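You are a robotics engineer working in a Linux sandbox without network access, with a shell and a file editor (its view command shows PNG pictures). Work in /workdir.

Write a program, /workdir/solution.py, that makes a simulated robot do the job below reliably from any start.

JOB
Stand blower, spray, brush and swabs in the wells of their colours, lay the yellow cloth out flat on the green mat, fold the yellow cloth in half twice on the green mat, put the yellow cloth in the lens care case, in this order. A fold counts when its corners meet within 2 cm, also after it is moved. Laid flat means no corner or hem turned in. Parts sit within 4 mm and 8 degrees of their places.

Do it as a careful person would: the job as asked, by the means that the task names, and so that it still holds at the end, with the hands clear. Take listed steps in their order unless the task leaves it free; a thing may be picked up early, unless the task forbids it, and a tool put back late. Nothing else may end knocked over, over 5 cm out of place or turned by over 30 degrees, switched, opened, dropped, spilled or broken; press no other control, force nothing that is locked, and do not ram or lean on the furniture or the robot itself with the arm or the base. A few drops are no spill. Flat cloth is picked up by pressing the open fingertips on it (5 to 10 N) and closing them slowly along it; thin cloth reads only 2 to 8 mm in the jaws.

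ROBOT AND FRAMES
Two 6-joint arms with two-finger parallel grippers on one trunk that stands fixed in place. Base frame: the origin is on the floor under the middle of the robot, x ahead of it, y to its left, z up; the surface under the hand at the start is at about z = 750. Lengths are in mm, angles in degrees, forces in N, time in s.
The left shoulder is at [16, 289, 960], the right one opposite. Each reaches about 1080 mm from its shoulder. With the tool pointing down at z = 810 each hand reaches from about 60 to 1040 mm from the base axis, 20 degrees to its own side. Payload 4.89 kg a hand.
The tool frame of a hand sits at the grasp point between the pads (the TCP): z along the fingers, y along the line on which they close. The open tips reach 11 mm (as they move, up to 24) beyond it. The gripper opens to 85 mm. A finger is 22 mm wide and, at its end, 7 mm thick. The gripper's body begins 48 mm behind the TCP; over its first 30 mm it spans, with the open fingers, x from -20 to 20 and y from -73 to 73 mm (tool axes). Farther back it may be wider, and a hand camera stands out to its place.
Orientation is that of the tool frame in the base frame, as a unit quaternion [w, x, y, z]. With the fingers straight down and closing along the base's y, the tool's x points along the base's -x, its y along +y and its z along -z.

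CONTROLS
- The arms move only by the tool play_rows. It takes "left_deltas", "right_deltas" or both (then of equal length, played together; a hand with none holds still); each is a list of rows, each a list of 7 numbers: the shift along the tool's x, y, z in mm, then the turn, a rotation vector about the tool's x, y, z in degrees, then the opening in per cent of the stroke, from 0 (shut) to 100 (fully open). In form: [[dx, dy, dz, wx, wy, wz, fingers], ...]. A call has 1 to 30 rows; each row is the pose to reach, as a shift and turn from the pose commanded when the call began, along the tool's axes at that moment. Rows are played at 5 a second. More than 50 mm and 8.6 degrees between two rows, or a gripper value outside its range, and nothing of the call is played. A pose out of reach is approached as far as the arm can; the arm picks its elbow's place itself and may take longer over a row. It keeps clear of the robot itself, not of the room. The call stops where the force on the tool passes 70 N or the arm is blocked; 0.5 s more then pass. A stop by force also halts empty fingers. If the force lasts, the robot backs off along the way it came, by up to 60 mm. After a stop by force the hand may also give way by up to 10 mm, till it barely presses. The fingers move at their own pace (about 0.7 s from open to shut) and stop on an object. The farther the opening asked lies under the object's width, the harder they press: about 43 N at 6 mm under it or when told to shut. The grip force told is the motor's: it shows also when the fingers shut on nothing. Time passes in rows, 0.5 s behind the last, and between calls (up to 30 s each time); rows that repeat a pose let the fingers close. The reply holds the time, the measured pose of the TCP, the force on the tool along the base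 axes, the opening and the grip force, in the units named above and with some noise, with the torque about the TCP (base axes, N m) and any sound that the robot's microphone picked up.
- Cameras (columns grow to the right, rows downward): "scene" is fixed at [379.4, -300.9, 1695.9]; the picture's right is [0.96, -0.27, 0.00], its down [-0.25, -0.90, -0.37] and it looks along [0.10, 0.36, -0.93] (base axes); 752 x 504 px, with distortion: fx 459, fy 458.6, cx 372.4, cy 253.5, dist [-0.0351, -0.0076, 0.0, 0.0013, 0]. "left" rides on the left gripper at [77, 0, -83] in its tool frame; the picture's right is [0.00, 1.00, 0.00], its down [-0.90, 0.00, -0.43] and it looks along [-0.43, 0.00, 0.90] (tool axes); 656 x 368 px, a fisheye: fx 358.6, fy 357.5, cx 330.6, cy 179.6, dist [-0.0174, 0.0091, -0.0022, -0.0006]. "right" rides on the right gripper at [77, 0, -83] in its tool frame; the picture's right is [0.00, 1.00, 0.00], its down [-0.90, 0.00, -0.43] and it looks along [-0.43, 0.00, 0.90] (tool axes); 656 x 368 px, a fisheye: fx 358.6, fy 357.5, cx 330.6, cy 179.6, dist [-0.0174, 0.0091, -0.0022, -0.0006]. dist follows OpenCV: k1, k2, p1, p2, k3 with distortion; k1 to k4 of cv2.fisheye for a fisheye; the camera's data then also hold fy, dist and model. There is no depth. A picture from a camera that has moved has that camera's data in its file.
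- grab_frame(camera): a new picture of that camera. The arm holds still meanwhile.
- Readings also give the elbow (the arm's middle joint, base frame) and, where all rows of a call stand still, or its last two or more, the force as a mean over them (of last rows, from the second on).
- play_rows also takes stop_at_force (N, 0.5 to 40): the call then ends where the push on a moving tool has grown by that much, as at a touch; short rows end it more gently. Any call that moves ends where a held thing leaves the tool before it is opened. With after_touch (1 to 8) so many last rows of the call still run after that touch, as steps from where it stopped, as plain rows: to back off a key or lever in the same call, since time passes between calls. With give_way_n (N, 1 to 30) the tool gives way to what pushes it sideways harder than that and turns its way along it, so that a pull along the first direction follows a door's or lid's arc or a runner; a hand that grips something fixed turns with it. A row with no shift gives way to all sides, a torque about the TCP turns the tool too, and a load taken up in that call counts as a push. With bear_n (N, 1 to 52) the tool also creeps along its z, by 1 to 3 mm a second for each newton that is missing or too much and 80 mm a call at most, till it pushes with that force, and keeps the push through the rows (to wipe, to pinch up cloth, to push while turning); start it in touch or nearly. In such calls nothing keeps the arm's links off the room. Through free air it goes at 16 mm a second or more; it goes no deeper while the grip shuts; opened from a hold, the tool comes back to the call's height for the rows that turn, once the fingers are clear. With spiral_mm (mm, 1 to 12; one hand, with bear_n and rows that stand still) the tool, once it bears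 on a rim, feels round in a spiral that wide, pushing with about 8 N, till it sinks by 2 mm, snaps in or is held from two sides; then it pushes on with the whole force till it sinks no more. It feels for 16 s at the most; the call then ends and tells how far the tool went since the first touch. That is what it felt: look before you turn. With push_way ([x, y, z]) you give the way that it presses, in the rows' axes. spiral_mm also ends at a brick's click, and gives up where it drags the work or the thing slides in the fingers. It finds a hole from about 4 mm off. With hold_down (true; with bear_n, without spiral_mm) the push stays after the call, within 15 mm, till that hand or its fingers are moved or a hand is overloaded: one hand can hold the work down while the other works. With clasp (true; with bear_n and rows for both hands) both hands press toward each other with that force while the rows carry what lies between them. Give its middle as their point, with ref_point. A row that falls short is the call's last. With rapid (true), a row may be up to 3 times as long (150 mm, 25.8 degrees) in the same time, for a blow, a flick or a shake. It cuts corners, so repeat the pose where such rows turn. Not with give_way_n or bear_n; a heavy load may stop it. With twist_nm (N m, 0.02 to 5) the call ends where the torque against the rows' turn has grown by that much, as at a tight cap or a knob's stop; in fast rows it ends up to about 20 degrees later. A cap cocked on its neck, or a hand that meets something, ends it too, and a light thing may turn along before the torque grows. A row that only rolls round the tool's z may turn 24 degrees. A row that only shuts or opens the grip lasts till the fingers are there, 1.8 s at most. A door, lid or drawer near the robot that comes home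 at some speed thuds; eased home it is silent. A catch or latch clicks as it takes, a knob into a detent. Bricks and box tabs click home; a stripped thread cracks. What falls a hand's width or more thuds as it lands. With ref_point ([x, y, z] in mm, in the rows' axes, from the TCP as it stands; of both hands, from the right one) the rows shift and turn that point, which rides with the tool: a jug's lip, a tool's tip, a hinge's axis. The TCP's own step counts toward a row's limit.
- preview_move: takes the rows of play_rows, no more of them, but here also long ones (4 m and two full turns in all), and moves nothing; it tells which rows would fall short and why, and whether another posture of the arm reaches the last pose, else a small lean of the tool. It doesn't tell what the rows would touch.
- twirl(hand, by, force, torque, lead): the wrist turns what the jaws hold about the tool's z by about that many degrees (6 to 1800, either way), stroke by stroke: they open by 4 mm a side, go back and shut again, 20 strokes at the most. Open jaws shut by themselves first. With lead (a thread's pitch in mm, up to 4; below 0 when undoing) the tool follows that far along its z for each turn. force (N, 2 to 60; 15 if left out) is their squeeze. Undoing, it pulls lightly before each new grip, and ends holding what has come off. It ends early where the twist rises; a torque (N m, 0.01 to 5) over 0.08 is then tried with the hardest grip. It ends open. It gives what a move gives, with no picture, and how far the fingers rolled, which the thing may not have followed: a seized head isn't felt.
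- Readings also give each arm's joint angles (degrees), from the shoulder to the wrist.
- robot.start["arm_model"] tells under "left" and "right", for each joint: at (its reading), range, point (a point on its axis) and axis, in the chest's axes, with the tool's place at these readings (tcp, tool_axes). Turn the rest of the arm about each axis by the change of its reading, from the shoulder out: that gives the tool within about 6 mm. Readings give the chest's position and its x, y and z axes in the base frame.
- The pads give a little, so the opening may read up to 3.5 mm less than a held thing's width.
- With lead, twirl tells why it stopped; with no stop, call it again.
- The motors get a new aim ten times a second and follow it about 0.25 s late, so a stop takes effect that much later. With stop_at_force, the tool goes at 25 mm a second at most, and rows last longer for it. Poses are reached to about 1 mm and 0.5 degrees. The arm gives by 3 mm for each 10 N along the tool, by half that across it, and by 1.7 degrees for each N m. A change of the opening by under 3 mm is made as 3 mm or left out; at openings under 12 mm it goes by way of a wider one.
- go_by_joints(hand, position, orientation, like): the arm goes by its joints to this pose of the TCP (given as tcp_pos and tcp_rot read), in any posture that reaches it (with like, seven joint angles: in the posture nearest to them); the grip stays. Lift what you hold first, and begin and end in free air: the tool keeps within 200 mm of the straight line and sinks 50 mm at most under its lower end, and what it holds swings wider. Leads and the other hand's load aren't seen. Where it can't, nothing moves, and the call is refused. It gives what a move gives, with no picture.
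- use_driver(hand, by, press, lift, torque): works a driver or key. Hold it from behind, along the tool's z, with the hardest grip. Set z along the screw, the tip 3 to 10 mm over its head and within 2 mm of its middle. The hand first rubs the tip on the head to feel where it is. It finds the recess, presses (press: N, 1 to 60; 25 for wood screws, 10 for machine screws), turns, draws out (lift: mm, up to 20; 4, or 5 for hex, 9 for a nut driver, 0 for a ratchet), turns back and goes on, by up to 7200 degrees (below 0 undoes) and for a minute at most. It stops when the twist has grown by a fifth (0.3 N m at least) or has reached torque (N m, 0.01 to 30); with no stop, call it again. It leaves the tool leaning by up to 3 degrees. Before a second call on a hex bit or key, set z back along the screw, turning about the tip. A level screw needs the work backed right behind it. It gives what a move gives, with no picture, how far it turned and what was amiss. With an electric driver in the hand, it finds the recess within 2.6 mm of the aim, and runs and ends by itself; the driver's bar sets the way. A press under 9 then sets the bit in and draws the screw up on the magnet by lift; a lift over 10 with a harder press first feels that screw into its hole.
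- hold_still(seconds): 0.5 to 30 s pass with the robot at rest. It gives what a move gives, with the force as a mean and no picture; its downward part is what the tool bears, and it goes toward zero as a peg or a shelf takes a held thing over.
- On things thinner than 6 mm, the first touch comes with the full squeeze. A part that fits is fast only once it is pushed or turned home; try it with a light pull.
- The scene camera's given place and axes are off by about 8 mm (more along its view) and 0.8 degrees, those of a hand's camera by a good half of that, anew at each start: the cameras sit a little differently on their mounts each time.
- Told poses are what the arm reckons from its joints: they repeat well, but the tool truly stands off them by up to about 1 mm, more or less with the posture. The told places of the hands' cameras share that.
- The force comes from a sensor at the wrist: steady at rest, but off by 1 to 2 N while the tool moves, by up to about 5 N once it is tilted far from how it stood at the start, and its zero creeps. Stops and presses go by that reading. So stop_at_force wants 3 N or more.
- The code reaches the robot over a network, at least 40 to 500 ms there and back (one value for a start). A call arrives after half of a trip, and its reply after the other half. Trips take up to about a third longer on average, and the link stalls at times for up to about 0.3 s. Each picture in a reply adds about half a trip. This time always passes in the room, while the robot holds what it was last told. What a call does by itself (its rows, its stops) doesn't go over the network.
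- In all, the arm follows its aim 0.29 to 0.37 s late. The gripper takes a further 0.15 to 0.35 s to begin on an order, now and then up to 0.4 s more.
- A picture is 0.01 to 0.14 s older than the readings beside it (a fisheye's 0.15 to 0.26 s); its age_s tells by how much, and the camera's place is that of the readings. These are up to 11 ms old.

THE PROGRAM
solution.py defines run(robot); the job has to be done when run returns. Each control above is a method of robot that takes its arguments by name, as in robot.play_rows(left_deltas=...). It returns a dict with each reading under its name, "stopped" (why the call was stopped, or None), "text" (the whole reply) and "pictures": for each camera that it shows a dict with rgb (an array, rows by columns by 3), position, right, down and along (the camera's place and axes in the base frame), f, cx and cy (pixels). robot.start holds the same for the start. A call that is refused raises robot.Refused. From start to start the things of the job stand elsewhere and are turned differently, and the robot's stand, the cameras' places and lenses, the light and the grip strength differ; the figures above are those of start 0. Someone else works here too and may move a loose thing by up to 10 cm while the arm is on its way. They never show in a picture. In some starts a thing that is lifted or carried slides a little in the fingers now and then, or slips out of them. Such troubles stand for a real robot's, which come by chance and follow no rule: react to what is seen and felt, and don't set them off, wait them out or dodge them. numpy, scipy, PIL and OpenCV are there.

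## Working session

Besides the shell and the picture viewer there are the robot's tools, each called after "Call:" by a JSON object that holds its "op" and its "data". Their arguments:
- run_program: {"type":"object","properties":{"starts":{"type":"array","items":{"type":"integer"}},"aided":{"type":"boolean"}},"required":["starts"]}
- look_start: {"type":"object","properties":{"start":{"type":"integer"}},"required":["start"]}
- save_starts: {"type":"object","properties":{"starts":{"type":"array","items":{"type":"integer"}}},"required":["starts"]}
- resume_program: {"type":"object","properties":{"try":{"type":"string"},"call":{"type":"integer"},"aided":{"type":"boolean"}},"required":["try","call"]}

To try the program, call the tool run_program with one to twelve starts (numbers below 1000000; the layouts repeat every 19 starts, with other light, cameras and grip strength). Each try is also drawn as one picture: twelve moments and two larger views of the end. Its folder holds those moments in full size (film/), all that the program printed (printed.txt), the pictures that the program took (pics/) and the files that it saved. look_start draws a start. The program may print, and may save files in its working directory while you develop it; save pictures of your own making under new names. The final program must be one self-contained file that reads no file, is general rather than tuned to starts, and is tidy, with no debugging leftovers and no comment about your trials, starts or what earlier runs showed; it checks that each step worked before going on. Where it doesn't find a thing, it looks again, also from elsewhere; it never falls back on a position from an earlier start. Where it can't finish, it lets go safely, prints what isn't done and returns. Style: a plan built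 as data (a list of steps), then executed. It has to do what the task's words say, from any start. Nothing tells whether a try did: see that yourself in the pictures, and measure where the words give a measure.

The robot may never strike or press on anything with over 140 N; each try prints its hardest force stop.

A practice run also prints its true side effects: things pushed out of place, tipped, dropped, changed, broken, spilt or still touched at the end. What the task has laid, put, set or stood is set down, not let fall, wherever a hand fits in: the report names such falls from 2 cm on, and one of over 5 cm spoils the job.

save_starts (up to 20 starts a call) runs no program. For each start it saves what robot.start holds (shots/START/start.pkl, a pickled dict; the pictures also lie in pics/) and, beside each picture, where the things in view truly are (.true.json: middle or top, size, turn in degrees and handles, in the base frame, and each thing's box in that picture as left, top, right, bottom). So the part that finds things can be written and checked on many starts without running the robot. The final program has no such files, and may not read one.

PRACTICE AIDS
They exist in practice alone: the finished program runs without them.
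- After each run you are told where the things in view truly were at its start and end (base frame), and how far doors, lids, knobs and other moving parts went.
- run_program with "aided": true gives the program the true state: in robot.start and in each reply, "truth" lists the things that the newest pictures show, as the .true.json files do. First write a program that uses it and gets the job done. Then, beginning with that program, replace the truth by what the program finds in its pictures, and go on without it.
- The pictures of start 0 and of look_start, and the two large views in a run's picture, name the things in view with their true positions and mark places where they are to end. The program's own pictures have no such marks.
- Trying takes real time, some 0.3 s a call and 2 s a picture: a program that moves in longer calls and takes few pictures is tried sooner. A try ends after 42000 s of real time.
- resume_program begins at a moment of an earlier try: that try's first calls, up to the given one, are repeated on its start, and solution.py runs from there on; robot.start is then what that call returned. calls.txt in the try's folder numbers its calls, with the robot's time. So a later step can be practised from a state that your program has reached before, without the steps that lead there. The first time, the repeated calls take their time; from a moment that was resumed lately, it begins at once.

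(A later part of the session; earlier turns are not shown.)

View /tmp/m.jpg

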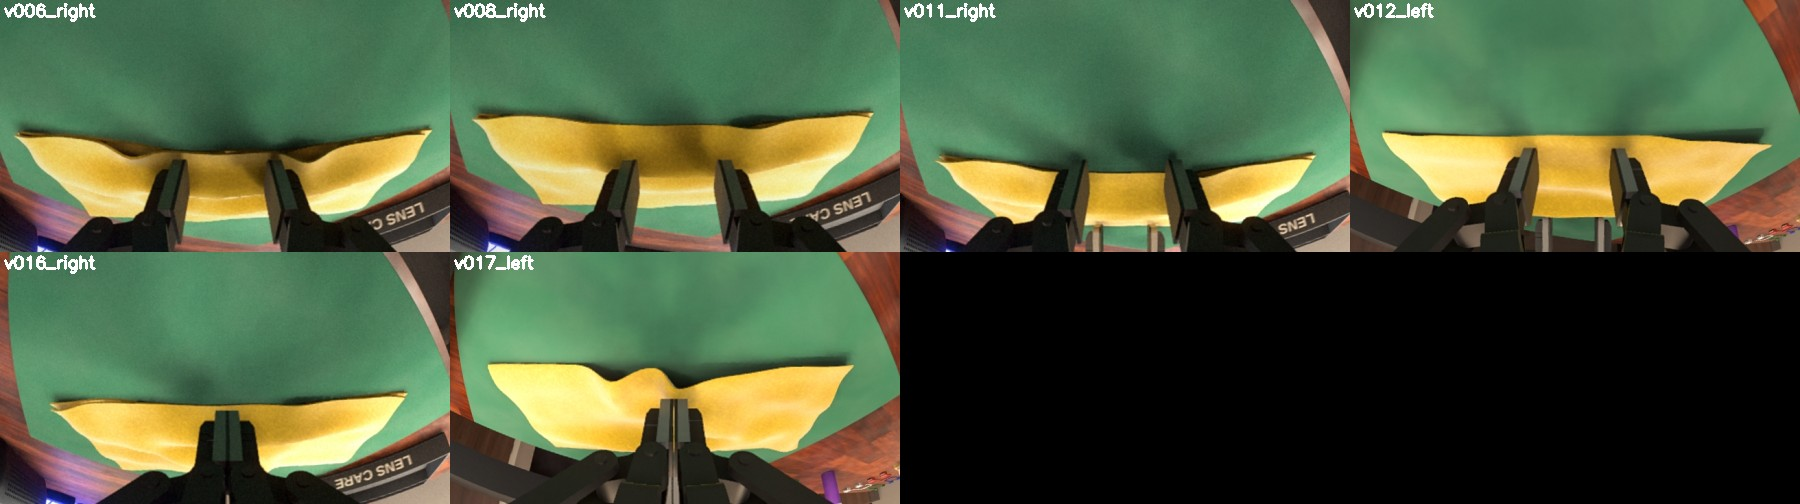

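```bash
cd /workdir; ls; ls dev dev/src; wc -l dev/src/*.py dev/devhooks.py dev/e20.py; cat dev/src/50_cloth.py
```

```text
dev
pics
plotl.py
runs
shots
solution.py
start0
summ.py
summ.txt
truth.py
dev:
a1.py
a2.py
a3.py
a4.py
a5.py
a6.py
a7.py
base0.py
cl0.py
cm.py
counter
crop.py
cz.py
devhooks.py
ds.py
e1.py
e10.py
e11.py
e12.py
e13.py
e14.py
e15.py
e16.py
e17.py
e18.py
e19.py
e2.py
e20.py
e3.py
e4.py
e5.py
e6.py
e7.py
e8.py
e9.py
it.py
lg.sh
lib.py
lib0.py
mk.sh
mock.py
mont.py
mounts5.pkl
old_50_cloth_017.py
pv.py
sh.sh
src
src_022
src_023
src_024
src_025
vis0.py
x0.py
x1.py
z.py

dev/src:
10_camera.py
20_vision.py
30_motion.py
40_items.py
50_cloth.py
90_main.py
   219 dev/src/10_camera.py
   541 dev/src/20_vision.py
   179 dev/src/30_motion.py
   608 dev/src/40_items.py
   573 dev/src/50_cloth.py
    56 dev/src/90_main.py
    64 dev/devhooks.py
    34 dev/e20.py
  2274 total


# ---------------------------------------------------------------- handling cloth

TABLE_EDGE = MAT_SIZE[0] / 2 + 6     # from the middle of the mat
HOME_Y = -14.0
# The way of the fingertips, ahead and up in shares of the hanging length, on which cloth lies down without a kink.
TRAIL = np.array([(0, 1), (0.3, 0.87), (0.5, 0.74), (0.77, 0.5), (0.95, 0.26), (1.03, 0.1)])


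class Spoiled(Exception):
    """The cloth is out of shape and has to be laid out anew."""


def cloth_home(bench):
    return bench.on_mat(0, HOME_Y)


def search_cloth(bench):
    """Roughly where the cloth is, from views of the whole work place."""
    plans = [Plan(view, bench.mat.middle, 650, TABLE_Z + 10, 5.0) for view in bench.overview()]
    patch = largest_patch(np.any([is_colour(p.rgb, 'yellow') & p.seen for p in plans], axis=0))
    if patch.sum() < 120:
        raise Trouble('the yellow cloth is not in sight')
    return plans[0].xy[patch].mean(axis=0)


def see_cloth(bench, near):
    """The cloth from above: with both hands' cameras where both arms reach, else with the nearer one."""
    rig = bench.rig
    for attempt, height in enumerate((1200, 1320, 1250, 1350)):
        near = search_cloth(bench) if attempt == 2 else near
        poses = {hand: camera_over(near + [0, OUTWARD[hand] * 130], height, 0.0, 0.3 * (height - TABLE_Z)) for hand in HANDS}
        if all(rig.reaches(hand, pose) for hand, pose in poses.items()) and norm(near - bench.mat.middle) < 170:
            rig.move({hand: rig.over(hand, pose, CLEAR_Z) for hand, pose in poses.items()}, hold=2)
            views = [rig.view(hand) for hand in HANDS]
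        else:
            hand = HANDS[int(near[1] < 0)]
            bench.park(other(hand))
            views = [bench.look_at(hand, near, height)]
        level = CASE_FLOOR_Z if in_case(bench, near) else MAT_Z
        cloth = find_cloth(views, near, level)
        if cloth:
            bench.cloth = cloth
            note_cloth(cloth)
            return cloth
        part = find_cloth(views[:1], near, level, whole=False)
        near = part.middle if part else near
    raise Trouble('the yellow cloth cannot be seen as a whole')


def tip_of(pose):
    return pose.pos + tip_reach(pose.gap) * rotation(pose).apply([0, 0, 1])


def standing(pose, xy, level):
    """A pose shifted so that its fingertips are over a place, with their lowest corner at a level."""
    axes = rotation(pose).as_matrix()
    middle = level + np.abs(axes[2, :2]) @ [11, pose.gap / 2 + 7]
    return pose._replace(pos=at(xy, middle) - tip_reach(pose.gap) * axes[:, 2])


def touch_down(rig, grips, force, level=MAT_Z):
    """Presses open fingertips on the cloth, at the grips' places."""
    touches = {hand: standing(grip, grip.pos, level) for hand, grip in grips.items()}
    height = min(CLEAR_Z, *(rig.aim[hand].pos[2] for hand in grips))
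    rig.move({hand: rig.over(hand, backed(pose, 45), height) for hand, pose in touches.items()})
    rig.move({hand: [backed(pose, 7)] for hand, pose in touches.items()}, step=20, hold=1)
    rig.move({hand: [rig.aim[hand]] for hand in grips}, hold=5, bear_n=force)


def shut_on_cloth(rig, hands, force, shut=0.0):
    """Shuts the pressing fingers slowly and lifts them a little; True if each hand has cloth."""
    try:
        rig.move({hand: [rig.changed(hand, gap=max(rig.aim[hand].gap * k / 4, shut)) for k in (3, 2, 1, 0)] for hand in hands},
                 bear_n=force)
        pressed = [rig.width(hand) for hand in hands]
        rig.move({hand: [rig.changed(hand, 14)] for hand in hands}, hold=2)
    except Slipped:
        return False
    note('PINCH', pressed, [rig.width(hand) for hand in hands])
    return all(rig.pinches(hand) for hand in hands)


def pinch(rig, grips, level=MAT_Z):
    touch_down(rig, grips, 7, level)
    if shut_on_cloth(rig, grips, 7):
        return True
    release(rig, grips, 40, level)
    return False


def release(rig, hands, gap, level=MAT_Z, height=3):
    """Lets cloth go with the fingertips at a small height over it, and draws back."""
    rig.move({hand: [standing(rig.aim[hand], tip_of(rig.aim[hand]), level + height)] for hand in hands}, step=15)
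    rig.move({hand: [rig.changed(hand, gap=gap)] for hand in hands}, hold=2)
    rig.move({hand: [backed(rig.aim[hand], 25), backed(rig.aim[hand], 70)] for hand in hands}, step=25)


def give_up_hold(bench):
    """After a slip or a stop: lays on the mat what a hand still holds, and clears the hands."""
    rig = bench.rig
    for hand in HANDS:
        rig.sync(hand)
    holders = [hand for hand in HANDS if rig.pinches(hand)][:1]
    with contextlib.suppress(Slipped, Blocked):
        for hand in holders:
            free = other(hand)
            rig.go(free, rig.changed(free, gap=30.0), hold=2)
            rig.go(free, rig.changed(free, pos=rig.aim[free].pos + [0, OUTWARD[free] * 60, 30]), step=20)
            bench.park(free)
            over_mat = rig.changed(hand, pos=at(bench.on_mat(-60, 0), 1030), lean=(0.0, 0.0))
            rig.go(hand, *rig.over(hand, over_mat, 1030), over_mat._replace(pos=at(bench.on_mat(70, 0), 800)), step=30)
            release(rig, [hand], 40)
            return
    clear_hands(bench)


def together(*stations):
    """Paths for each hand from a row of poses for all of them."""
    return {hand: [station[hand] for station in stations] for hand in stations[0]}


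# ---------------------------------------------------------------- laying the cloth flat

def free_grip(bench, xy, gap, *later):
    """A hand and a pose to pinch at a place, from which it also reaches some later places."""
    rig = bench.rig
    options = [(hand, Pose(at(xy, CLEAR_Z), yaw, gap)) for hand in HANDS for yaw in (0.0, 45.0, -45.0, 90.0, -90.0)]
    options = [(hand, pose) for hand, pose in options
               if all(rig.reaches(hand, pose._replace(pos=at(p, CLEAR_Z))) for p in (xy, *later))]
    if not options:
        raise Trouble('the yellow cloth is out of reach')
    return max(options, key=lambda o: min(hand_clearance(bench, xy, o[1].yaw), 30) - 0.01 * abs(o[1].yaw)
               + 0.001 * OUTWARD[o[0]] * xy[1])


def inside_point(cloth, way, depth=22):
    """The place well inside the outline that lies farthest along a direction."""
    contour = cloth.outline.astype(np.float32)
    places = cloth.middle + grid((180, 4), (180, 4))
    depths = np.array([cv2.pointPolygonTest(contour, place, True) for place in places.tolist()])
    places = places[depths >= min(depth, depths.max())]
    return places[(places @ way).argmax()]


def tow(bench, cloth):
    """Draws the cloth by its leading end on to the middle of the mat."""
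    rig = bench.rig
    shift = cloth_home(bench) - cloth.outline.mean(axis=0)
    xy = inside_point(cloth, shift)
    hand, grip = free_grip(bench, xy, 44.0, xy + shift)
    bench.park(other(hand))
    if not pinch(rig, {hand: grip}):
        return cloth.middle
    rig.go(hand, rig.changed(hand, pos=at(xy + shift * 0.1, 800)), rig.changed(hand, pos=at(xy + shift, 795)), step=20)
    release(rig, [hand], 50)
    return cloth_home(bench)


def hang_out(bench, cloth, choice):
    """Lifts the cloth by one place so that it falls open, and trails it on to the mat."""
    rig = bench.rig
    boxed = in_case(bench, cloth.middle)
    corners = sorted(cloth.corners, key=trueness, reverse=True)
    if boxed or not corners:
        xy = inside_point(cloth, bench.case.middle - cloth.middle, 45)
    else:
        corner = corners[choice % len(corners)]
        xy = corner.tip + unit(corner.inward) * 22
    start, end = bench.on_mat(-20, -170), bench.on_mat(-20, 110)
    hand, grip = free_grip(bench, xy, 36.0, start, end)
    bench.park(other(hand))
    if not pinch(rig, {hand: grip}, CASE_FLOOR_Z if boxed else MAT_Z):
        return cloth.middle
    stations = [(xy, 1130), (start, 1130), (start, 1080), (end, 800)]
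    rig.go(hand, *[rig.changed(hand, pos=at(*station)) for station in stations], step=25)
    release(rig, [hand], 42)
    return cloth_home(bench)


def trueness(corner):
    """How likely a pointed place is one of the cloth's own corners, not the end of a fold."""
    return np.exp(-((corner.angle - 85) / 45) ** 2) / (1 + max(corner.rise - 0.5, 0) / 3)


def hem_grips(bench, first, second, lay):
    """Grips on the two ends of a hem that will lead along the heading `lay`, and the turn that this takes."""
    outward = heading(second.tip - first.tip) - 90
    turn = wrap(lay - outward)
    ends = dict(zip(HANDS, (second, first) if unit(lay)[0] > 0 else (first, second)))
    grips = {}
    for hand, corner in ends.items():
        square = outward + (135 if corner is first else -135)
        skew = np.clip(wrap(corner.inward - square), -22, 22)
        depth = 21 if corner.angle > 65 else 30
        grips[hand] = Pose(at(corner.tip + unit(corner.inward) * depth, CLEAR_Z),
                           bench.mat.angle - 90 * OUTWARD[hand] - turn + skew, 34.0)
    apart = norm(grips['left'].pos - grips['right'].pos)
    fits = abs(turn) < 115 and apart > 115 and all(bench.rig.reaches(hand, grip) for hand, grip in grips.items())
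    return (grips, turn) if fits else None


def waviness(line):
    """How much a line turns in all, either way."""
    steps = np.diff(line[5:-5:6], axis=0)
    return np.abs(wrap(np.diff([heading(step) for step in steps]))).sum()


def best_hem(bench, cloth, tried):
    """The grips, turn and laying direction for the two corners that most likely end one hem."""
    options = []
    for first, second in itertools.permutations(cloth.corners, 2):
        chord = second.tip - first.tip
        if norm(chord) > CLOTH_SIDE + 14:
            continue
        edge = cloth.outline.take(first.index + np.arange((second.index - first.index) % len(cloth.outline)), axis=0, mode='wrap')
        skews = [wrap(first.inward - heading(chord) - 45), wrap(second.inward - heading(chord) - 135)]
        merit = (trueness(first) + trueness(second) + 0.25 * ramp(norm(chord), 150, 240) + 0.15 * ramp(norm(chord), 228, 240)
                 - np.abs(skews).sum() / 340 - min(waviness(edge), 400) / 300
                 - sum(norm(first.tip - a) + norm(second.tip - b) < 70 for a, b in tried))
        for way, cost in ((0, 0.0), (180, 0.1)):
            lay = bench.mat.angle + way
            if found := hem_grips(bench, first, second, lay):
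                options.append((merit - cost - abs(found[1]) / 1500, *found, lay, (first.tip, second.tip)))
    note('hems', [(round(float(o[0]), 2), int(o[2]), int(o[3]), np.int32(o[4]).tolist()) for o in sorted(options, key=lambda o: -o[0])[:4]])
    return max(options, key=lambda option: option[0], default=None)


def spread(bench, grips, turn, lay):
    """Lifts the pinched hem, draws it taut and trails the cloth out over the mat, a little too far."""
    rig = bench.rig
    home, way = cloth_home(bench), unit(lay)
    begin = {hand: rig.aim[hand] for hand in HANDS}
    middle, span = (begin['left'].pos + begin['right'].pos)[:2] / 2, norm(begin['left'].pos - begin['right'].pos)
    across = bench.mat.angle + 90

    def holding(xy, z, apart, share=1.0):
        side = unit(across - turn * (1 - share)) * apart / 2
        return {hand: Pose(at(xy + OUTWARD[hand] * side, z),
                           share * (across - 90 - 90 * OUTWARD[hand]) + (1 - share) * begin[hand].yaw, 0.0) for hand in HANDS}

    hanging, slack = home - way * 60, np.clip(span - 8, 150, 195)
    rig.move(together(*[holding(middle + (hanging - middle) * k, 830 + 240 * k, span + (slack - span) * k, k)
                        for k in np.linspace(0, 1, 7)]), step=35, hold=1)
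    rig.move(together(holding(hanging, 1070, 330)), step=4, stop_at_force=3)
    span = norm(rig.pos('left') - rig.pos('right')) - 3
    note('TAUT', span, rig.width('left'), rig.width('right'), 'lay', lay)
    if not all(rig.pinches(hand) for hand in HANDS):
        raise Slipped('the yellow cloth')
    end = home + way * 118
    if way[0] > 0:
        back = home - way * (TABLE_EDGE + 19)
        stations = [(hanging, 1070), (back, 1060), (back, 830), (back + way * 40, 800), (end - way * 30, 797)]
    else:
        back = home - way * 125
        while not all(rig.reaches(hand, pose) for hand, pose in holding(back, 1030, span).items()):
            back = back + way * 10
        stations = [(back, 1030), *[(back + way * ahead, MAT_Z + 24 + rise) for ahead, rise in TRAIL[:-1] * 212]]
    rig.move(together(*[holding(xy, z, span) for xy, z in stations], holding(end, 788, span)), step=25)
    release(rig, HANDS, 44, height=10)
    bench.ridge = int(np.sign(way[0]))


def smooth(bench, cloth):
    """Draws the cloth to the middle of the mat, away from the hem that was held, so that the ridge there is pulled flat."""
    rig, lead = bench.rig, -bench.ridge
    grips, ends = {}, {}
    for hand in HANDS:
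        corner = corner_of(cloth, lead, OUTWARD[hand])
        shift = bench.on_mat(lead * 132, OUTWARD[hand] * CLOTH_SIDE / 2 + HOME_Y) - corner
        shift[0] = lead * np.clip(lead * shift[0], 14, V['drag'])
        shift[1] = np.clip(shift[1], -abs(shift[0]) / 2, abs(shift[0]) / 2)
        if V['along']:
            place = corner - turned([lead * V['press'], OUTWARD[hand] * 28], cloth.angle)
            grips[hand] = Pose(at(place, CLEAR_Z), cloth.angle, 24.0)
        else:
            place = corner - turned([lead * (V['press'] - 28), OUTWARD[hand] * 26], cloth.angle)
            grips[hand] = Pose(at(place, CLEAR_Z), cloth.angle - 90 * OUTWARD[hand], 56.0)
        ends[hand] = place + shift
        note('DRAW', hand, corner, shift)
    touch_down(rig, grips, V['force'])
    rig.move({hand: [rig.changed(hand, pos=at(ends[hand], rig.aim[hand].pos[2]))] for hand in HANDS}, step=2.5, hold=1, bear_n=V['force'])
    rig.move({hand: [rig.changed(hand, 45)] for hand in HANDS}, step=20)


def is_spread(cloth):
    tips = np.array([c.tip for c in cloth.corners if abs(c.angle - 90) < 28]).reshape(-1, 2)
    return len(tips) >= 3 and cloth.size.min() > 205 and cloth.size.max() < 270 and cloth.area > 0.8 * CLOTH_SIDE ** 2


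def can_smooth(bench, cloth):
    """Whether the cloth lies square and open, with a sound hem and room to draw it on the side away from its ridge."""
    lead = -bench.ridge
    corners = [corner_near(cloth, box_corner(cloth, lead, side), 22) for side in (-1, 1)]
    return (is_spread(cloth) and abs(cloth.angle - bench.mat.angle) < 25 and cloth.area > 0.92 * CLOTH_SIDE ** 2
            and all(corner and abs(corner.angle - 90) < 15 for corner in corners)
            and norm(corners[0].tip - corners[1].tip) > CLOTH_SIDE - 12
            and (turned(cloth.outline - bench.mat.middle, -bench.mat.angle)[:, 0] * lead).max() < 129)


def is_on_mat(bench, cloth):
    return box_distance(cloth.outline, bench.mat.middle, MAT_SIZE, bench.mat.angle).max() < 2


def lay_flat(bench):
    near = bench.cloth.middle if bench.cloth else bench.heap.mean(axis=0) if len(bench.heap) else search_cloth(bench)
    tried, stale, widest, draws = [], 0, 0.0, 0
    for attempt in range(ROUNDS):
        cloth = see_cloth(bench, near)
        to_smooth = draws > 0 and can_smooth(bench, cloth)
        if is_flat(cloth, 0 if to_smooth else V['allow'] * max(attempt - 3, 0)) and is_on_mat(bench, cloth):
            return
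        stale, widest = (0, cloth.area) if cloth.area > 1.04 * widest else (stale + 1, widest)
        near = cloth_home(bench)
        try:
            if in_case(bench, cloth.middle):
                near = hang_out(bench, cloth, attempt)
            elif norm(cloth.outline.mean(axis=0) - near) > 110:
                near = tow(bench, cloth)
            elif to_smooth:
                draws, stale = draws - 1, stale - 1
                smooth(bench, cloth)
            elif (stale < 4 or is_spread(cloth)) and (hem := best_hem(bench, cloth, tried)):
                _, grips, turn, lay, ends = hem
                tried = tried[-1:] + [ends]
                if pinch(bench.rig, grips):
                    spread(bench, grips, turn, lay)
                    tried, draws = [], 2
            else:
                near, stale, widest = hang_out(bench, cloth, attempt), 0, 0.0
        except (Slipped, Blocked) as mishap:
            note('MISHAP', mishap)
            give_up_hold(bench)
    raise Trouble('the yellow cloth does not lie flat')


# ---------------------------------------------------------------- folding

def box_corner(cloth, x, y):
    return cloth.middle + turned(cloth.size / 2 * [x, y], cloth.angle)


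def corner_of(cloth, x, y):
    """The outline's corner by a corner of its rectangle."""
    corner = corner_near(cloth, box_corner(cloth, x, y), 22)
    return corner.tip if corner else box_corner(cloth, x, y)


def edge_along(cloth, start, way):
    """Where a line from a place inside the cloth crosses its outline."""
    offsets = cloth.outline - start
    ahead = offsets[(offsets @ way > 0) & (np.abs(cross(way, offsets)) < 9)] @ way
    if not len(ahead):
        raise Spoiled
    return start + way * np.median(ahead)


def is_strip(cloth):
    return (np.abs(cloth.size - [CLOTH_SIDE / 2, CLOTH_SIDE]) < [V.get('tol', 14), 16]).all() and cloth.area > 0.86 * cloth.size.prod()


def is_packet(cloth):
    return (np.abs(cloth.size - CLOTH_SIDE / 2) < V.get('tol', 24)).all() and cloth.area > 0.8 * cloth.size.prod()


def still_there(bench, grips):
    """Goes over some grips and looks whether the cloth's outline is where it was last seen."""
    rig, cloth = bench.rig, bench.cloth
    rig.move({hand: rig.over(hand, backed(standing(grip, grip.pos, MAT_Z), 130), CLEAR_Z) for hand, grip in grips.items()}, hold=2)
    for hand, grip in grips.items():
        plan = Plan(rig.view(hand), grip.pos, 110, MAT_Z + 2, 2.0)
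        inside = np.zeros(plan.seen.shape, np.uint8)
        cv2.fillPoly(inside, [np.int32((cloth.outline - plan.origin)[:, ::-1] / plan.step)], 1)
        differs = np.where(inside, is_colour(plan.rgb, 'green'), is_colour(plan.rgb, 'yellow')) & plan.seen
        differs = ndimage.binary_opening(differs, np.ones((7, 7)))
        note('differs', differs.sum() * 4)
        if differs.sum() * plan.step ** 2 > 600:
            return False
    return True


def facing(left, right, gap, lean):
    """Grips on the two ends of a line, closing across it, with the cameras outward and the fingers leaning inward."""
    side = heading(left - right)
    return {hand: Pose(at(xy, CLEAR_Z), side - 90 - 90 * OUTWARD[hand], gap, -OUTWARD[hand] * unit(side) * lean)
            for hand, xy in zip(HANDS, (left, right))}


def drape(bench, slant, middle, thickness):
    """Lifts what both hands pinch till it hangs in half, combs it over the table's edge and lays it down, fold foremost."""
    rig = bench.rig
    begin = {hand: rig.aim[hand] for hand in HANDS}
    left, right = (tip_of(begin[hand])[:2] for hand in HANDS)
    turn = heading(left - right) - 90

    def holding(xy, rise, angle):
        half = unit(angle + 90) * norm(left - right) / 2
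        return {hand: standing(pose._replace(yaw=pose.yaw + angle - turn, lean=turned(pose.lean, angle - turn)),
                               xy + OUTWARD[hand] * half, MAT_Z + rise) for hand, pose in begin.items()}

    square = bench.mat.angle
    end = middle + unit(square + slant) * 44
    run = (end - bench.on_mat(-TABLE_EDGE - 22, 0)) @ unit(square) / unit(slant / 2)[0]
    out = end - unit(square + slant / 2) * run
    rig.move(together(holding((left + right) / 2, 132, turn)), step=20)
    rig.move(together(holding(out, 132, square)), step=25, hold=2)
    spy(rig, 'right'); note('GAPS hanging', gaps(ct('hanging')))
    rig.move(together(*[holding(out + unit(square + slant * share / 2) * run * share, rise, square + slant * share)
                        for share, rise in ((0, 62), (0.26, 32), (0.5, 23), (0.75, 18), (1, 7 + thickness))]), step=15, hold=1)
    note('GAPS held', gaps(ct('held')), [rig.width(h) for h in HANDS])
    release(rig, HANDS, 30, height=thickness)
    return see_cloth(bench, middle)


def fold_once(bench):
    """Drapes the cloth from the middles of its side hems and lays it slanted, the lower hem standing out a little."""
    for gap in (40.0, 46.0, 52.0, 42.0):
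        cloth = bench.cloth
        if not is_flat(cloth, 14):
            raise Spoiled
        middles = []
        for hand in HANDS:
            near, far = (corner_of(cloth, x, OUTWARD[hand]) for x in (-1, 1))
            ahead = bench.ridge * (CLOTH_SIDE - norm(far - near)) / 2 - (V['expose'] + 4) / 2
            middles.append((near + far) / 2 + turned([ahead, -OUTWARD[hand] * 16], cloth.angle))
        grips = facing(*middles, gap, 0)
        if still_there(bench, grips) and pinch(bench.rig, grips):
            break
        see_cloth(bench, cloth.middle)
    else:
        raise Spoiled
    strip = drape(bench, V['slant'], bench.on_mat(0, -4), 4)
    note('GAPS fold1', gaps(ct('fold1')), strip.size, strip.angle)
    if not is_strip(strip):
        raise Spoiled


def crease_ends(strip):
    """The places on the strip's fold and on its hem between which it is folded again."""
    left, right = corner_of(strip, -1, 1), corner_of(strip, -1, -1)
    angle = heading(left - right) - 90
    middle = (left + right) / 2 + turned([60, V['bias']], angle)
    return edge_along(strip, middle, unit(angle)), edge_along(strip, middle, -unit(angle))


def fold_again(bench):
    """Drapes the strip from the middles of its fold and of its lower hem, which lifts the upper one with it."""
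    for gap in (40.0, 46.0, 52.0):
        strip = bench.cloth
        if not is_strip(strip):
            raise Spoiled
        fold, hem = crease_ends(strip)
        across = unit(heading(fold - hem))
        grips = facing(fold - across * (V['fold_in'] + 10), hem + across * (V['hem_in'] + 10), gap, V['lean'])
        if still_there(bench, grips) and pinch(bench.rig, grips):
            break
        see_cloth(bench, strip.middle)
    else:
        raise Spoiled
    packet = drape(bench, 0, bench.on_mat(-25, HOME_Y), 8)
    note('GAPS fold2', gaps(ct('fold2')), packet.size)
    if not is_packet(packet):
        raise Spoiled


def dab(bench, hand, packet, near, level):
    """Presses down the packet's corner by a place."""
    rig = bench.rig
    tip = min((corner_of(packet, x, y) for x in (-1, 1) for y in (-1, 1)), key=lambda xy: norm(xy - near))
    place = tip + unit(heading(packet.middle - tip)) * 13
    yaw = max(rig.yaws(hand, place, packet.angle, 90), key=lambda yaw: min(hand_clearance(bench, place, yaw), 30))
    touch_down(rig, {hand: Pose(at(place, CLEAR_Z), yaw, 0.0)}, 4, level + 12)
    note('DAB', rig.pos(hand), rig.force(hand))
    rig.go(hand, rig.changed(hand, 50), step=20)


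# ---------------------------------------------------------------- packing

# Balls round the gripper and its camera, in the tool's axes: x, y, z, radius.
HAND_BALLS = np.array([(0, 25, -10, 14), (0, -25, -10, 14), (0, 48, -58, 24), (0, -48, -58, 24),
                       (0, 0, -105, 48), (0, 0, -165, 48), (77, 0, -92, 32)], float)


def hand_room(bench, pose):
    """The room between a hand in any pose and the things that stand about."""
    balls = pose.pos + rotation(pose).apply(HAND_BALLS[:, :3])
    return min((np.min(np.hypot(np.maximum(norm(balls[:, :2] - place) - radius, 0), np.maximum(balls[:, 2] - top, 0)) - HAND_BALLS[:, 3])
                for place, radius, top in obstacles(bench)), default=100.0)


def tray_path(bench, way, roll):
    """Poses that comb the hanging packet over a wall of the tray and trail it out inside, along a heading."""
    wall = on_case(bench.case, TRAY_MIDDLE) - unit(way) * TRAY_SIZE[0] / 2
    return [standing(Pose(None, way + roll, 0.0), wall + unit(way) * ahead, CASE_FLOOR_Z + rise)
            for ahead, rise in ((-24, 150), (-24, 114), (15, 100), (60, 62), (105, 28), (141, 14))]


def tray_way(bench, hand, rolls):
    """The heading and the roll of the hand with which the packet is best laid in the tray."""
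    options = []
    for way, roll in itertools.product(wrap(bench.case.angle + np.array([0, 90, 180])), rolls):
        path = tray_path(bench, way, roll)
        if all(bench.rig.reaches(hand, pose) for pose in path):
            room = min(hand_room(bench, pose) for pose in path)
            options.append((min(room, 25) - 0.05 * abs(way) - 0.01 * abs(way + roll), way, roll))
    note('ways', np.round(options).tolist())
    if not options:
        raise Trouble('the lens care case is out of reach')
    return max(options)[1:]


def take_fold(rig, hand, edge, outward, yaw, inside=22, force=6):
    """Pinches a fold: one finger stays on the cloth inside it and the other sweeps in along the mat."""
    grip = Pose(at(edge + outward * (17 - inside), CLEAR_Z), yaw, 34.0)
    if force:
        touch_down(rig, {hand: grip}, force, MAT_Z + 4)
    else:
        low = standing(grip, grip.pos, MAT_Z + 5)
        rig.go(hand, *rig.over(hand, backed(low, 45), CLEAR_Z))
        rig.go(hand, low, step=15, hold=1)
    begin = rig.aim[hand]
    rig.go(hand, *[begin._replace(pos=begin.pos - at(outward * (34 - max(gap, 2)) / 2, 0), gap=gap)
                   for gap in (*np.repeat([29, 24, 18, 13], 2), 2, 0)], **(dict(bear_n=force) if force else {}))
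    rig.go(hand, rig.changed(hand, 3), hold=1)
    note('FOLD PINCH', rig.width(hand), rig.pos(hand))
    return rig.pinches(hand)


def pack(bench):
    """Takes the packet by the middle of its last fold and trails it into the tray."""
    rig, hand = bench.rig, 'left'
    bench.park(other(hand))
    locate_case(bench, hand)
    _, roll = tray_way(bench, hand, (-90, 90))
    for _ in range(4):
        packet = bench.cloth
        if not is_packet(packet):
            raise Spoiled
        bench.park(other(hand))
        outward = unit(packet.angle)
        edge = edge_along(packet, packet.middle, outward)
        if still_there(bench, {hand: Pose(at(edge, CLEAR_Z), packet.angle + roll, 34.0)}):
            if take_fold(rig, hand, edge, outward, packet.angle + roll, *V['take']):
                break
            release(rig, [hand], 40)
        see_cloth(bench, packet.middle)
    else:
        raise Spoiled
    begin, bench.busy = rig.aim[hand], hand
    rig.go(hand, *[standing(begin, begin.pos[:2] - outward * back, MAT_Z + rise) for back, rise in ((5, 35), (30, 90), (45, 150))],
           step=20, hold=2)
    spy(rig, hand); rig.view('scene'); note('GAPS hang', gaps(ct('hang')), rig.width(hand))
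    for looks in (True, False):
        path = tray_path(bench, tray_way(bench, hand, [roll])[0], roll)
        rig.go(hand, path[0], step=25, hold=2)
        if looks:
            bench.case = find_case([rig.view(hand), rig.view('scene')], bench.case.middle, 130) or bench.case
    rig.go(hand, *path[1:], step=12, hold=1); spy(rig, hand); note('GAPS laid', gaps(ct('laid')), rig.force(hand))
    bench.busy = None
    release(rig, [hand], 30, CASE_FLOOR_Z, 9)
    check_packed(bench)


def check_packed(bench):
    bench.park('right')
    tray = on_case(bench.case, TRAY_MIDDLE)
    view = bench.look_at('left', tray, 1080)
    case = locate_case(bench, 'left', view)
    bench.cloth = packet = find_cloth([view], tray, CASE_FLOOR_Z) or see_cloth(bench, tray)
    note_cloth(packet); note('GAPS tray', gaps(ct('tray')), packet.size)
    if not is_packet(packet) or box_distance(packet.outline, on_case(case, TRAY_MIDDLE), TRAY_SIZE, case.angle).max() > 0:
        raise Spoiled
```

```bash
cd /workdir; cat dev/e20.py; cat dev/devhooks.py; cat dev/src/30_motion.py; cat dev/src/90_main.py
```

```text
def lens(oc): return np.sort(norm(oc - np.roll(oc, -1, 0))).round()
def expose_drag(b, hem, across, grip):
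    rig = b.rig; more = 11 * unit(V['lean'])[0]
    touch_down(rig, {'right': grip._replace(pos=at(hem + across * (V['drag_in'] + more), 0))}, V['drag_force'])
    rig.go('right', rig.changed('right', pos=rig.aim['right'].pos + at(across * V['pull'], 0)), step=3, hold=1, bear_n=V['drag_force']); spy(rig, 'right'); ct('dragged')
    rig.go('right', rig.changed('right', 14), hold=1); spy(rig, 'right')
def expose_pinch(b, hem, across, grip):
    rig = b.rig; more = 11 * unit(V['lean'])[0]
    pinch(rig, {'right': grip._replace(pos=at(hem + across * (V['drag_in'] + more), 0))})
    rig.go('right', rig.changed('right', -8, pos=rig.aim['right'].pos + at(across * V['pull'], 0)), step=5, hold=1); spy(rig, 'right'); ct('shifted')
    rig.go('right', rig.changed('right', gap=30.), hold=2); rig.go('right', backed(rig.aim['right'], 25), hold=1); spy(rig, 'right'); ct('let go')
def press(rig, grips, force):
    touches = {hand: standing(grip, grip.pos, MAT_Z) for hand, grip in grips.items()}
    rig.move({hand: [backed(pose, 18), backed(pose, 6)] for hand, pose in touches.items()}, step=15, hold=1)
    rig.move({hand: [rig.aim[hand]] for hand in grips}, hold=5, bear_n=force)
def fold2(b):
    rig = b.rig; more = 11 * unit(V['lean'])[0]
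    fold, hem = crease_ends(b.cloth); across = unit(heading(fold - hem)); note('ENDS', fold, hem)
    grips = facing(fold - across * (V['fold_in'] + more), hem + across * (V['hem_in'] + more), V['gap'], V['lean'])
    rig.move({h: rig.over(h, backed(standing(g, g.pos, MAT_Z), 70), CLEAR_Z) for h, g in grips.items()})
    V['expose'](b, hem, across, grips['right'])
    press(rig, grips, 7); spy(rig, 'right'); spy(rig, 'left'); ct('pressed')
    shut_on_cloth(rig, HANDS, 7); rig.settle(*HANDS); spy(rig, 'right'); spy(rig, 'left'); sides = lens(ct('pinched')); note('SIDES', sides)
    if sides[3] > 228: return False
    rig.move({h: [rig.changed(h, 45)] for h in HANDS}, step=15, hold=2); spy(rig, 'right'); spy(rig, 'left'); sides = lens(ct('lifted')); note('SIDES', sides)
    if sides[3] - sides[2] > 30: return False
    packet = drape(b, 0, b.on_mat(-25, HOME_Y), 8); note('GAPS fold2', gaps(ct('fold2')), packet.size); save_state(b, 'packet')
    return is_packet(packet)
def run(robot):
    b = load_state(Spy(robot), '/workdir/runs/025_start178/state_strip0.pkl')
    V.update(tol=30, bias=0, lean=25, gap=40., fold_in=4, hem_in=4, drag_in=6, pull=20, drag_force=7, expose=expose_drag)
    try:
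        if fold2(b): pack(b)
    except Exception: note(traceback.format_exc()); print('exception')


# ---- dev hooks
import os, pickle, time, traceback
np.set_printoptions(precision=2, suppress=True, linewidth=250, legacy='1.25')
T0 = time.time()
DEV = {'calls': 0, 't': 0, 'log': None, 'truth': None}
def note(*a):
    if DEV['log']: print(f"[{DEV['calls']} {DEV['t']:.1f}|{time.time()-T0:.0f}]", *[round(float(x), 2) if isinstance(x, (float, np.floating)) else x for x in a], file=DEV['log'], flush=True)
class Spy:
    def __init__(s, r): s.r = r; s.start = r.start; s.Refused = r.Refused; DEV['log'] = open('log.txt', 'w'); DEV['truth'] = r.start.get('truth')
    def __getattr__(s, n):
        def f(**k):
            rep = getattr(s.r, n)(**k); DEV['calls'] += 1; DEV['t'] = rep.get('time_s', DEV['t'])
            if 'truth' in rep: DEV['truth'] = rep['truth']
            return rep
        return f
_view = Rig.view
def _spyview(s, camera):
    v = _view(s, camera); note('view', camera)
    pickle.dump({'pic': dict(v.picture), 'mount': s.mounts.get(camera), 'gap': s.width(camera) if camera in HANDS else 85., 'aim': {h: tuple(s.aim[h]) for h in HANDS}, 'truth': DEV['truth']}, open(f"v{DEV['calls']:03d}_{camera}.pkl", 'wb'))
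    return v
Rig.view = _spyview
def truth(name, top=False):
    for t in DEV['truth'] or []:
        if t['name'] == name and ('top' in t) == top: return t
def ct(tag=''):
    t = truth('yellow cloth')
    if t is None: return None
    oc = np.array(t['own_corners']); note('TRUE', tag, oc.astype(int).tolist(), 'open', t['lies_open'], 'top', t['top_z'], 'sides', norm(oc - np.roll(oc, -1, 0)).round().tolist()); return oc
def save_state(b, tag):
    d = {k: v for k, v in b.__dict__.items() if k != 'rig'}
    d = {k: (('Spot', tuple(v)) if isinstance(v, Spot) else ('Cloth', tuple(v._replace(corners=[tuple(c) for c in v.corners]))) if isinstance(v, Cloth) else [i.name for i in v] if k == 'stood' else v) for k, v in d.items()}
    pickle.dump({'bench': d, 'mounts': b.rig.mounts, 'aim': {h: tuple(b.rig.aim[h]) for h in HANDS}, 'shoulder': b.rig.shoulder, 'readings': {k: v for k, v in b.rig.readings.items() if k != 'pictures'}}, open(f"state_{tag}.pkl", 'wb')); note('STATE', tag)
def load_state(robot, path):
    d = pickle.load(open(path, 'rb')); r = robot.start
    robot.start = {**d['readings'], **r}
    b = Bench(robot)
    for k, v in d['bench'].items():
        setattr(b, k, Spot(*v[1]) if isinstance(v, tuple) and v[0] == 'Spot' else Cloth(*v[1])._replace(corners=[Corner(*c) for c in v[1][1]]) if isinstance(v, tuple) and v[0] == 'Cloth' else [i for i in ITEMS if i.name in v] if k == 'stood' else v)
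    b.rig.mounts = d['mounts']; b.rig.aim = {h: Pose(*d['aim'][h]) for h in HANDS}
    return b
START = int(os.getcwd().split('start')[-1].split('_')[0]) if 'start' in os.getcwd() else -1
ROUNDS = 8
def note_cloth(c):
    oc = ct('seen')
    note('outline', 'area', c.area / CLOTH_SIDE**2, c.middle, c.size, c.angle, [(k.tip.astype(int).tolist(), int(k.angle), round(float(k.rise), 1), -1 if oc is None else int(norm(oc[:, :2] - k.tip).min())) for k in c.corners])
def spy(rig, h):
    aim = rig.aim[h]; rig.view(h); rig.aim[h] = aim
V = dict(allow=2, drag=40, along=False, press=38, force=7, expose=10, slant=35, bias=3, fold_in=7, hem_in=3.5, lean=20, take=(22, 6))
def peek(b, tag):
    b.rig.view('scene'); return ct(tag)
def gaps(oc):
    if oc is None: return None
    return [int(round(norm(oc[i] - oc[j]))) for i, j in itertools.combinations(range(4), 2)]
def inspect(b, spots, tag, level=MAT_Z):
    """spots: hand -> (xy, yaw)"""
    rig = b.rig
    for h in HANDS:
        if h not in spots: b.park(h)
    for back, height in ((110, 150), (45, 170)):
        rig.move({h: rig.over(h, camera_over(xy, level + height, yaw, back), 850) for h, (xy, yaw) in spots.items()}, hold=2)
        for h in spots: rig.view(h); note('INSPECT', tag, h, xy_list(spots[h][0]))
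def xy_list(p): return [round(float(x), 1) for x in p]


# ---------------------------------------------------------------- the robot

OPEN = 85.0
POINTING_DOWN = Rot.from_matrix(np.diag([-1.0, 1.0, -1.0]))
CAMERA_BACK, CAMERA_UP = 77.0, 83.0
OUTWARD = {'left': 1.0, 'right': -1.0}

# yaw: heading from the camera to the fingers, which close across it; lean: where the fingertips point.
Pose = namedtuple('Pose', 'pos yaw gap lean', defaults=[(0.0, 0.0)])


class Slipped(Exception):
    """What a hand held has left it."""


class Blocked(Exception):
    """A move ended against something."""


def rotation(pose):
    tilt = Rot.from_rotvec([pose.lean[1], -pose.lean[0], 0], degrees=True)
    return tilt * Rot.from_euler('z', pose.yaw, degrees=True) * POINTING_DOWN


def between(a, b, share):
    return Pose(*(np.asarray(p, float) + (np.asarray(q, float) - p) * share for p, q in zip(a, b)))


def tip_reach(gap):
    """How far the fingertips stand out beyond the grasp point."""
    return 24 - 13 * (gap / OPEN) ** 2.5


def other(hand):
    return HANDS[1 - HANDS.index(hand)]


class Rig:
    """The two arms and three cameras, moved by poses in the base frame."""

    def __init__(self, robot):
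        self.robot = robot
        self.readings = dict(robot.start)
        self.mounts = {}
        chest = np.array(robot.start['chest position'])
        self.shoulder = {hand: chest + robot.start['arm_model'][hand]['point'][0] for hand in HANDS}
        self.aim = {hand: Pose(None, 0.0, min(self.width(hand), OPEN)) for hand in HANDS}
        for hand in HANDS:
            self.sync(hand)

    def pos(self, hand):
        return np.array(self.readings[hand + '_tcp_pos'], float)

    def force(self, hand):
        return np.array(self.readings[hand + '_contact_force'], float)

    def width(self, hand):
        return self.readings[hand + '_width']

    def sync(self, hand, pressing=0.0):
        """Takes the measured pose as the commanded one; a pressing arm has given way."""
        w, x, y, z = self.readings[hand + '_tcp_rot']
        turn = Rot.from_quat([x, y, z, w])
        axis = turn.apply([0, 0, 1])
        lean = axis[:2] / max(norm(axis[:2]), 1e-9) * np.degrees(np.arccos(np.clip(-axis[2], -1, 1)))
        level = rotation(Pose(None, 0.0, 0.0, lean))
        yaw = -np.degrees((level.inv() * turn).as_rotvec()[2])
        old = self.aim[hand]
        self.aim[hand] = Pose(self.pos(hand) + 0.3 * pressing * axis, wrap(yaw, old.yaw), old.gap, lean)

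    def bearing(self, hand, xy):
        """The heading of the arm when its hand is over a place."""
        way = np.asarray(xy)[:2] - self.shoulder[hand][:2]
        return heading(way) + OUTWARD[hand] * np.degrees(np.arcsin(min(133 / norm(way), 1)))

    def reaches(self, hand, pose, margin=12.0):
        axis = rotation(pose).apply([0, 0, 1])
        wrist = np.asarray(pose.pos) - 242 * axis
        bearing = self.bearing(hand, wrist)
        normal = at(unit(bearing + 90), 0)
        link = np.cross(axis, normal)
        knuckle = wrist - 100 * link / norm(link) - self.shoulder[hand]
        span = norm(knuckle - normal * (knuckle @ normal))
        return 150 < span < 817 - margin and abs(pose.yaw - bearing) < 165

    def yaws(self, hand, xy, yaw, period=180.0):
        """The equivalent yaws that the wrist can take over a place, the nearest to its present one first."""
        choices = wrap(yaw, 0, period) + period * np.arange(-4, 5)
        return sorted(choices[np.abs(choices - self.bearing(hand, xy)) < 160], key=lambda y: abs(y - self.aim[hand].yaw))

    def move(self, paths, step=45.0, hold=0, **options):
        """Moves hands together through equally many poses each; True if a touch that was asked for ended it."""
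        rows = {hand: [self.aim[hand]] for hand in paths}
        for leg in zip(*paths.values()):
            starts = [rows[hand][-1] for hand in paths]
            count = max(max(norm(np.asarray(b.pos) - a.pos) / step,
                            (abs(b.yaw - a.yaw) + norm(np.asarray(b.lean) - a.lean)) / 8.0, 1)
                        for a, b in zip(starts, leg))
            count = int(np.ceil(count))
            for hand, a, b in zip(paths, starts, leg):
                rows[hand] += [between(a, b, k / count) for k in range(1, count + 1)]
        rows = {hand: poses[1:] + poses[-1:] * hold for hand, poses in rows.items()}
        for _ in range(12):
            left = len(next(iter(rows.values())))
            if not left:
                return False
            size = int(np.ceil(left / np.ceil(left / 30)))
            played = self.play({hand: poses[:size] for hand, poses in rows.items()}, options)
            if played is None:
                return True
            rows = {hand: poses[played:] for hand, poses in rows.items()}
        raise Blocked('the move does not come to its end')

    def deltas(self, rows):
        """Poses for each hand as the robot takes them."""
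        deltas = {}
        for hand, poses in rows.items():
            start, back = self.aim[hand].pos, rotation(self.aim[hand]).inv()
            deltas[hand + '_deltas'] = [
                [*back.apply(pose.pos - start).tolist(), *(back * rotation(pose)).as_rotvec(degrees=True).tolist(),
                 float(np.clip(pose.gap / OPEN * 100, 0, 100))] for pose in poses]
        return deltas

    def play(self, rows, options):
        """Plays one call and tells how many of its rows are done; None after a touch that was asked for."""
        reply = self.robot.play_rows(**self.deltas(rows), **options)
        self.readings.update(reply)
        stopped = reply['stopped']
        for hand, poses in rows.items():
            self.aim[hand] = poses[-1]
            if stopped or 'bear_n' in options or norm(self.pos(hand) - poses[-1].pos) > 8:
                self.sync(hand, 0.0 if stopped else options.get('bear_n', 0.0))
        note('move', stopped, options, *[(hand, self.pos(hand), self.force(hand), self.width(hand)) for hand in rows])
        if not stopped:
            return len(poses)
        if 'left the tool' in stopped:
            if all(self.pinches(hand) for hand in rows):    # only a fold of cloth has settled in the jaws
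                return int(re.search(r'row (\d+)', stopped)[1]) - 1
            raise Slipped(stopped)
        if 'stop_at_force' in options or 'spiral_mm' in options:
            return None
        raise Blocked(stopped)

    def pinches(self, hand):
        """Whether jaws that are told to shut have something thin between them."""
        return self.aim[hand].gap < 7 and self.width(hand) > 0.3

    def go(self, hand, *poses, **options):
        return self.move({hand: poses}, **options)

    def changed(self, hand, rise=0.0, **parts):
        """The hand's commanded pose with some parts changed."""
        pose = self.aim[hand]._replace(**parts)
        return pose._replace(pos=pose.pos + np.array([0, 0, rise]))

    def over(self, hand, pose, height):
        """Up to a height, across at that height and down to a pose."""
        now = self.aim[hand]
        top = max(height, pose.pos[2])
        return [now._replace(pos=at(now.pos, max(now.pos[2], height))), pose._replace(pos=at(pose.pos, top)), pose]

    def settle(self, *hands):
        self.move({hand: [self.aim[hand]] for hand in hands}, hold=1)

    def picture(self, camera):
        return self.robot.grab_frame(camera=camera)['pictures'][camera]

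    def view(self, camera):
        """A new picture; a hand that takes one is at rest in free air, so its pose is read anew."""
        if camera in HANDS:
            self.sync(camera)
        return View(self.picture(camera), self.mounts.get(camera), self.width(camera) if camera in HANDS else OPEN)


def camera_over(xy, height, yaw, back=0.0):
    """The pose that has the hand's camera at a height, `back` short of a place."""
    return Pose(at(np.asarray(xy) + unit(yaw) * (CAMERA_BACK - back), height - CAMERA_UP), yaw, OPEN)


# ---------------------------------------------------------------- the plan

# again: the step to go back to when this one finds the cloth out of shape.
Step = namedtuple('Step', 'name action again', defaults=[None])
MAKE_ROOM = 'make room on the mat'
PLAN = [
    Step('look over the table', survey),
    *[Step(f'stand the {item.name} in its well', functools.partial(stand_item, item=item)) for item in ITEMS],
    Step(MAKE_ROOM, make_room),
    Step('check the items before the cloth', check_items),
    Step('lay the cloth out flat', lay_flat, MAKE_ROOM),
    Step('fold the cloth in half', fold_once, MAKE_ROOM),
    Step('fold the cloth in half again', fold_again, MAKE_ROOM),
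    Step('put the cloth in the case', pack, MAKE_ROOM),
    Step('put the case back in its place', case_back),
    Step('check the items', check_items),
    Step('check the cloth', check_packed, MAKE_ROOM),
]
SETBACKS = 4


def execute(bench, plan):
    """Does the steps in their order and tells the names of those that are not done."""
    names = [step.name for step in plan]
    index, setbacks = 0, 0
    while index < len(plan):
        step = plan[index]
        try:
            step.action(bench)
            note('DONE', step.name); save_state(bench, str(index))
            index += 1
        except (Spoiled, Slipped, Blocked) as mishap:
            note('SETBACK', step.name, repr(mishap), traceback.format_exc()[-400:])
            if not isinstance(mishap, Spoiled):
                give_up_hold(bench)
            setbacks += 1
            if setbacks > SETBACKS:
                break
            index = names.index(step.again or step.name)
        except (Trouble, bench.rig.robot.Refused) as trouble:
            print(f'Cannot {step.name}: {trouble}')
            break
    return names[index:]


def run(robot):
    bench = Bench(robot)
    undone = execute(bench, PLAN)
    with contextlib.suppress(Trouble, Slipped, Blocked, robot.Refused):
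        if undone:
            give_up_hold(bench)
            case_back(bench)
        bench.park(*HANDS)
    print('Not done: ' + '; '.join(undone) if undone else 'The job is done.')
```

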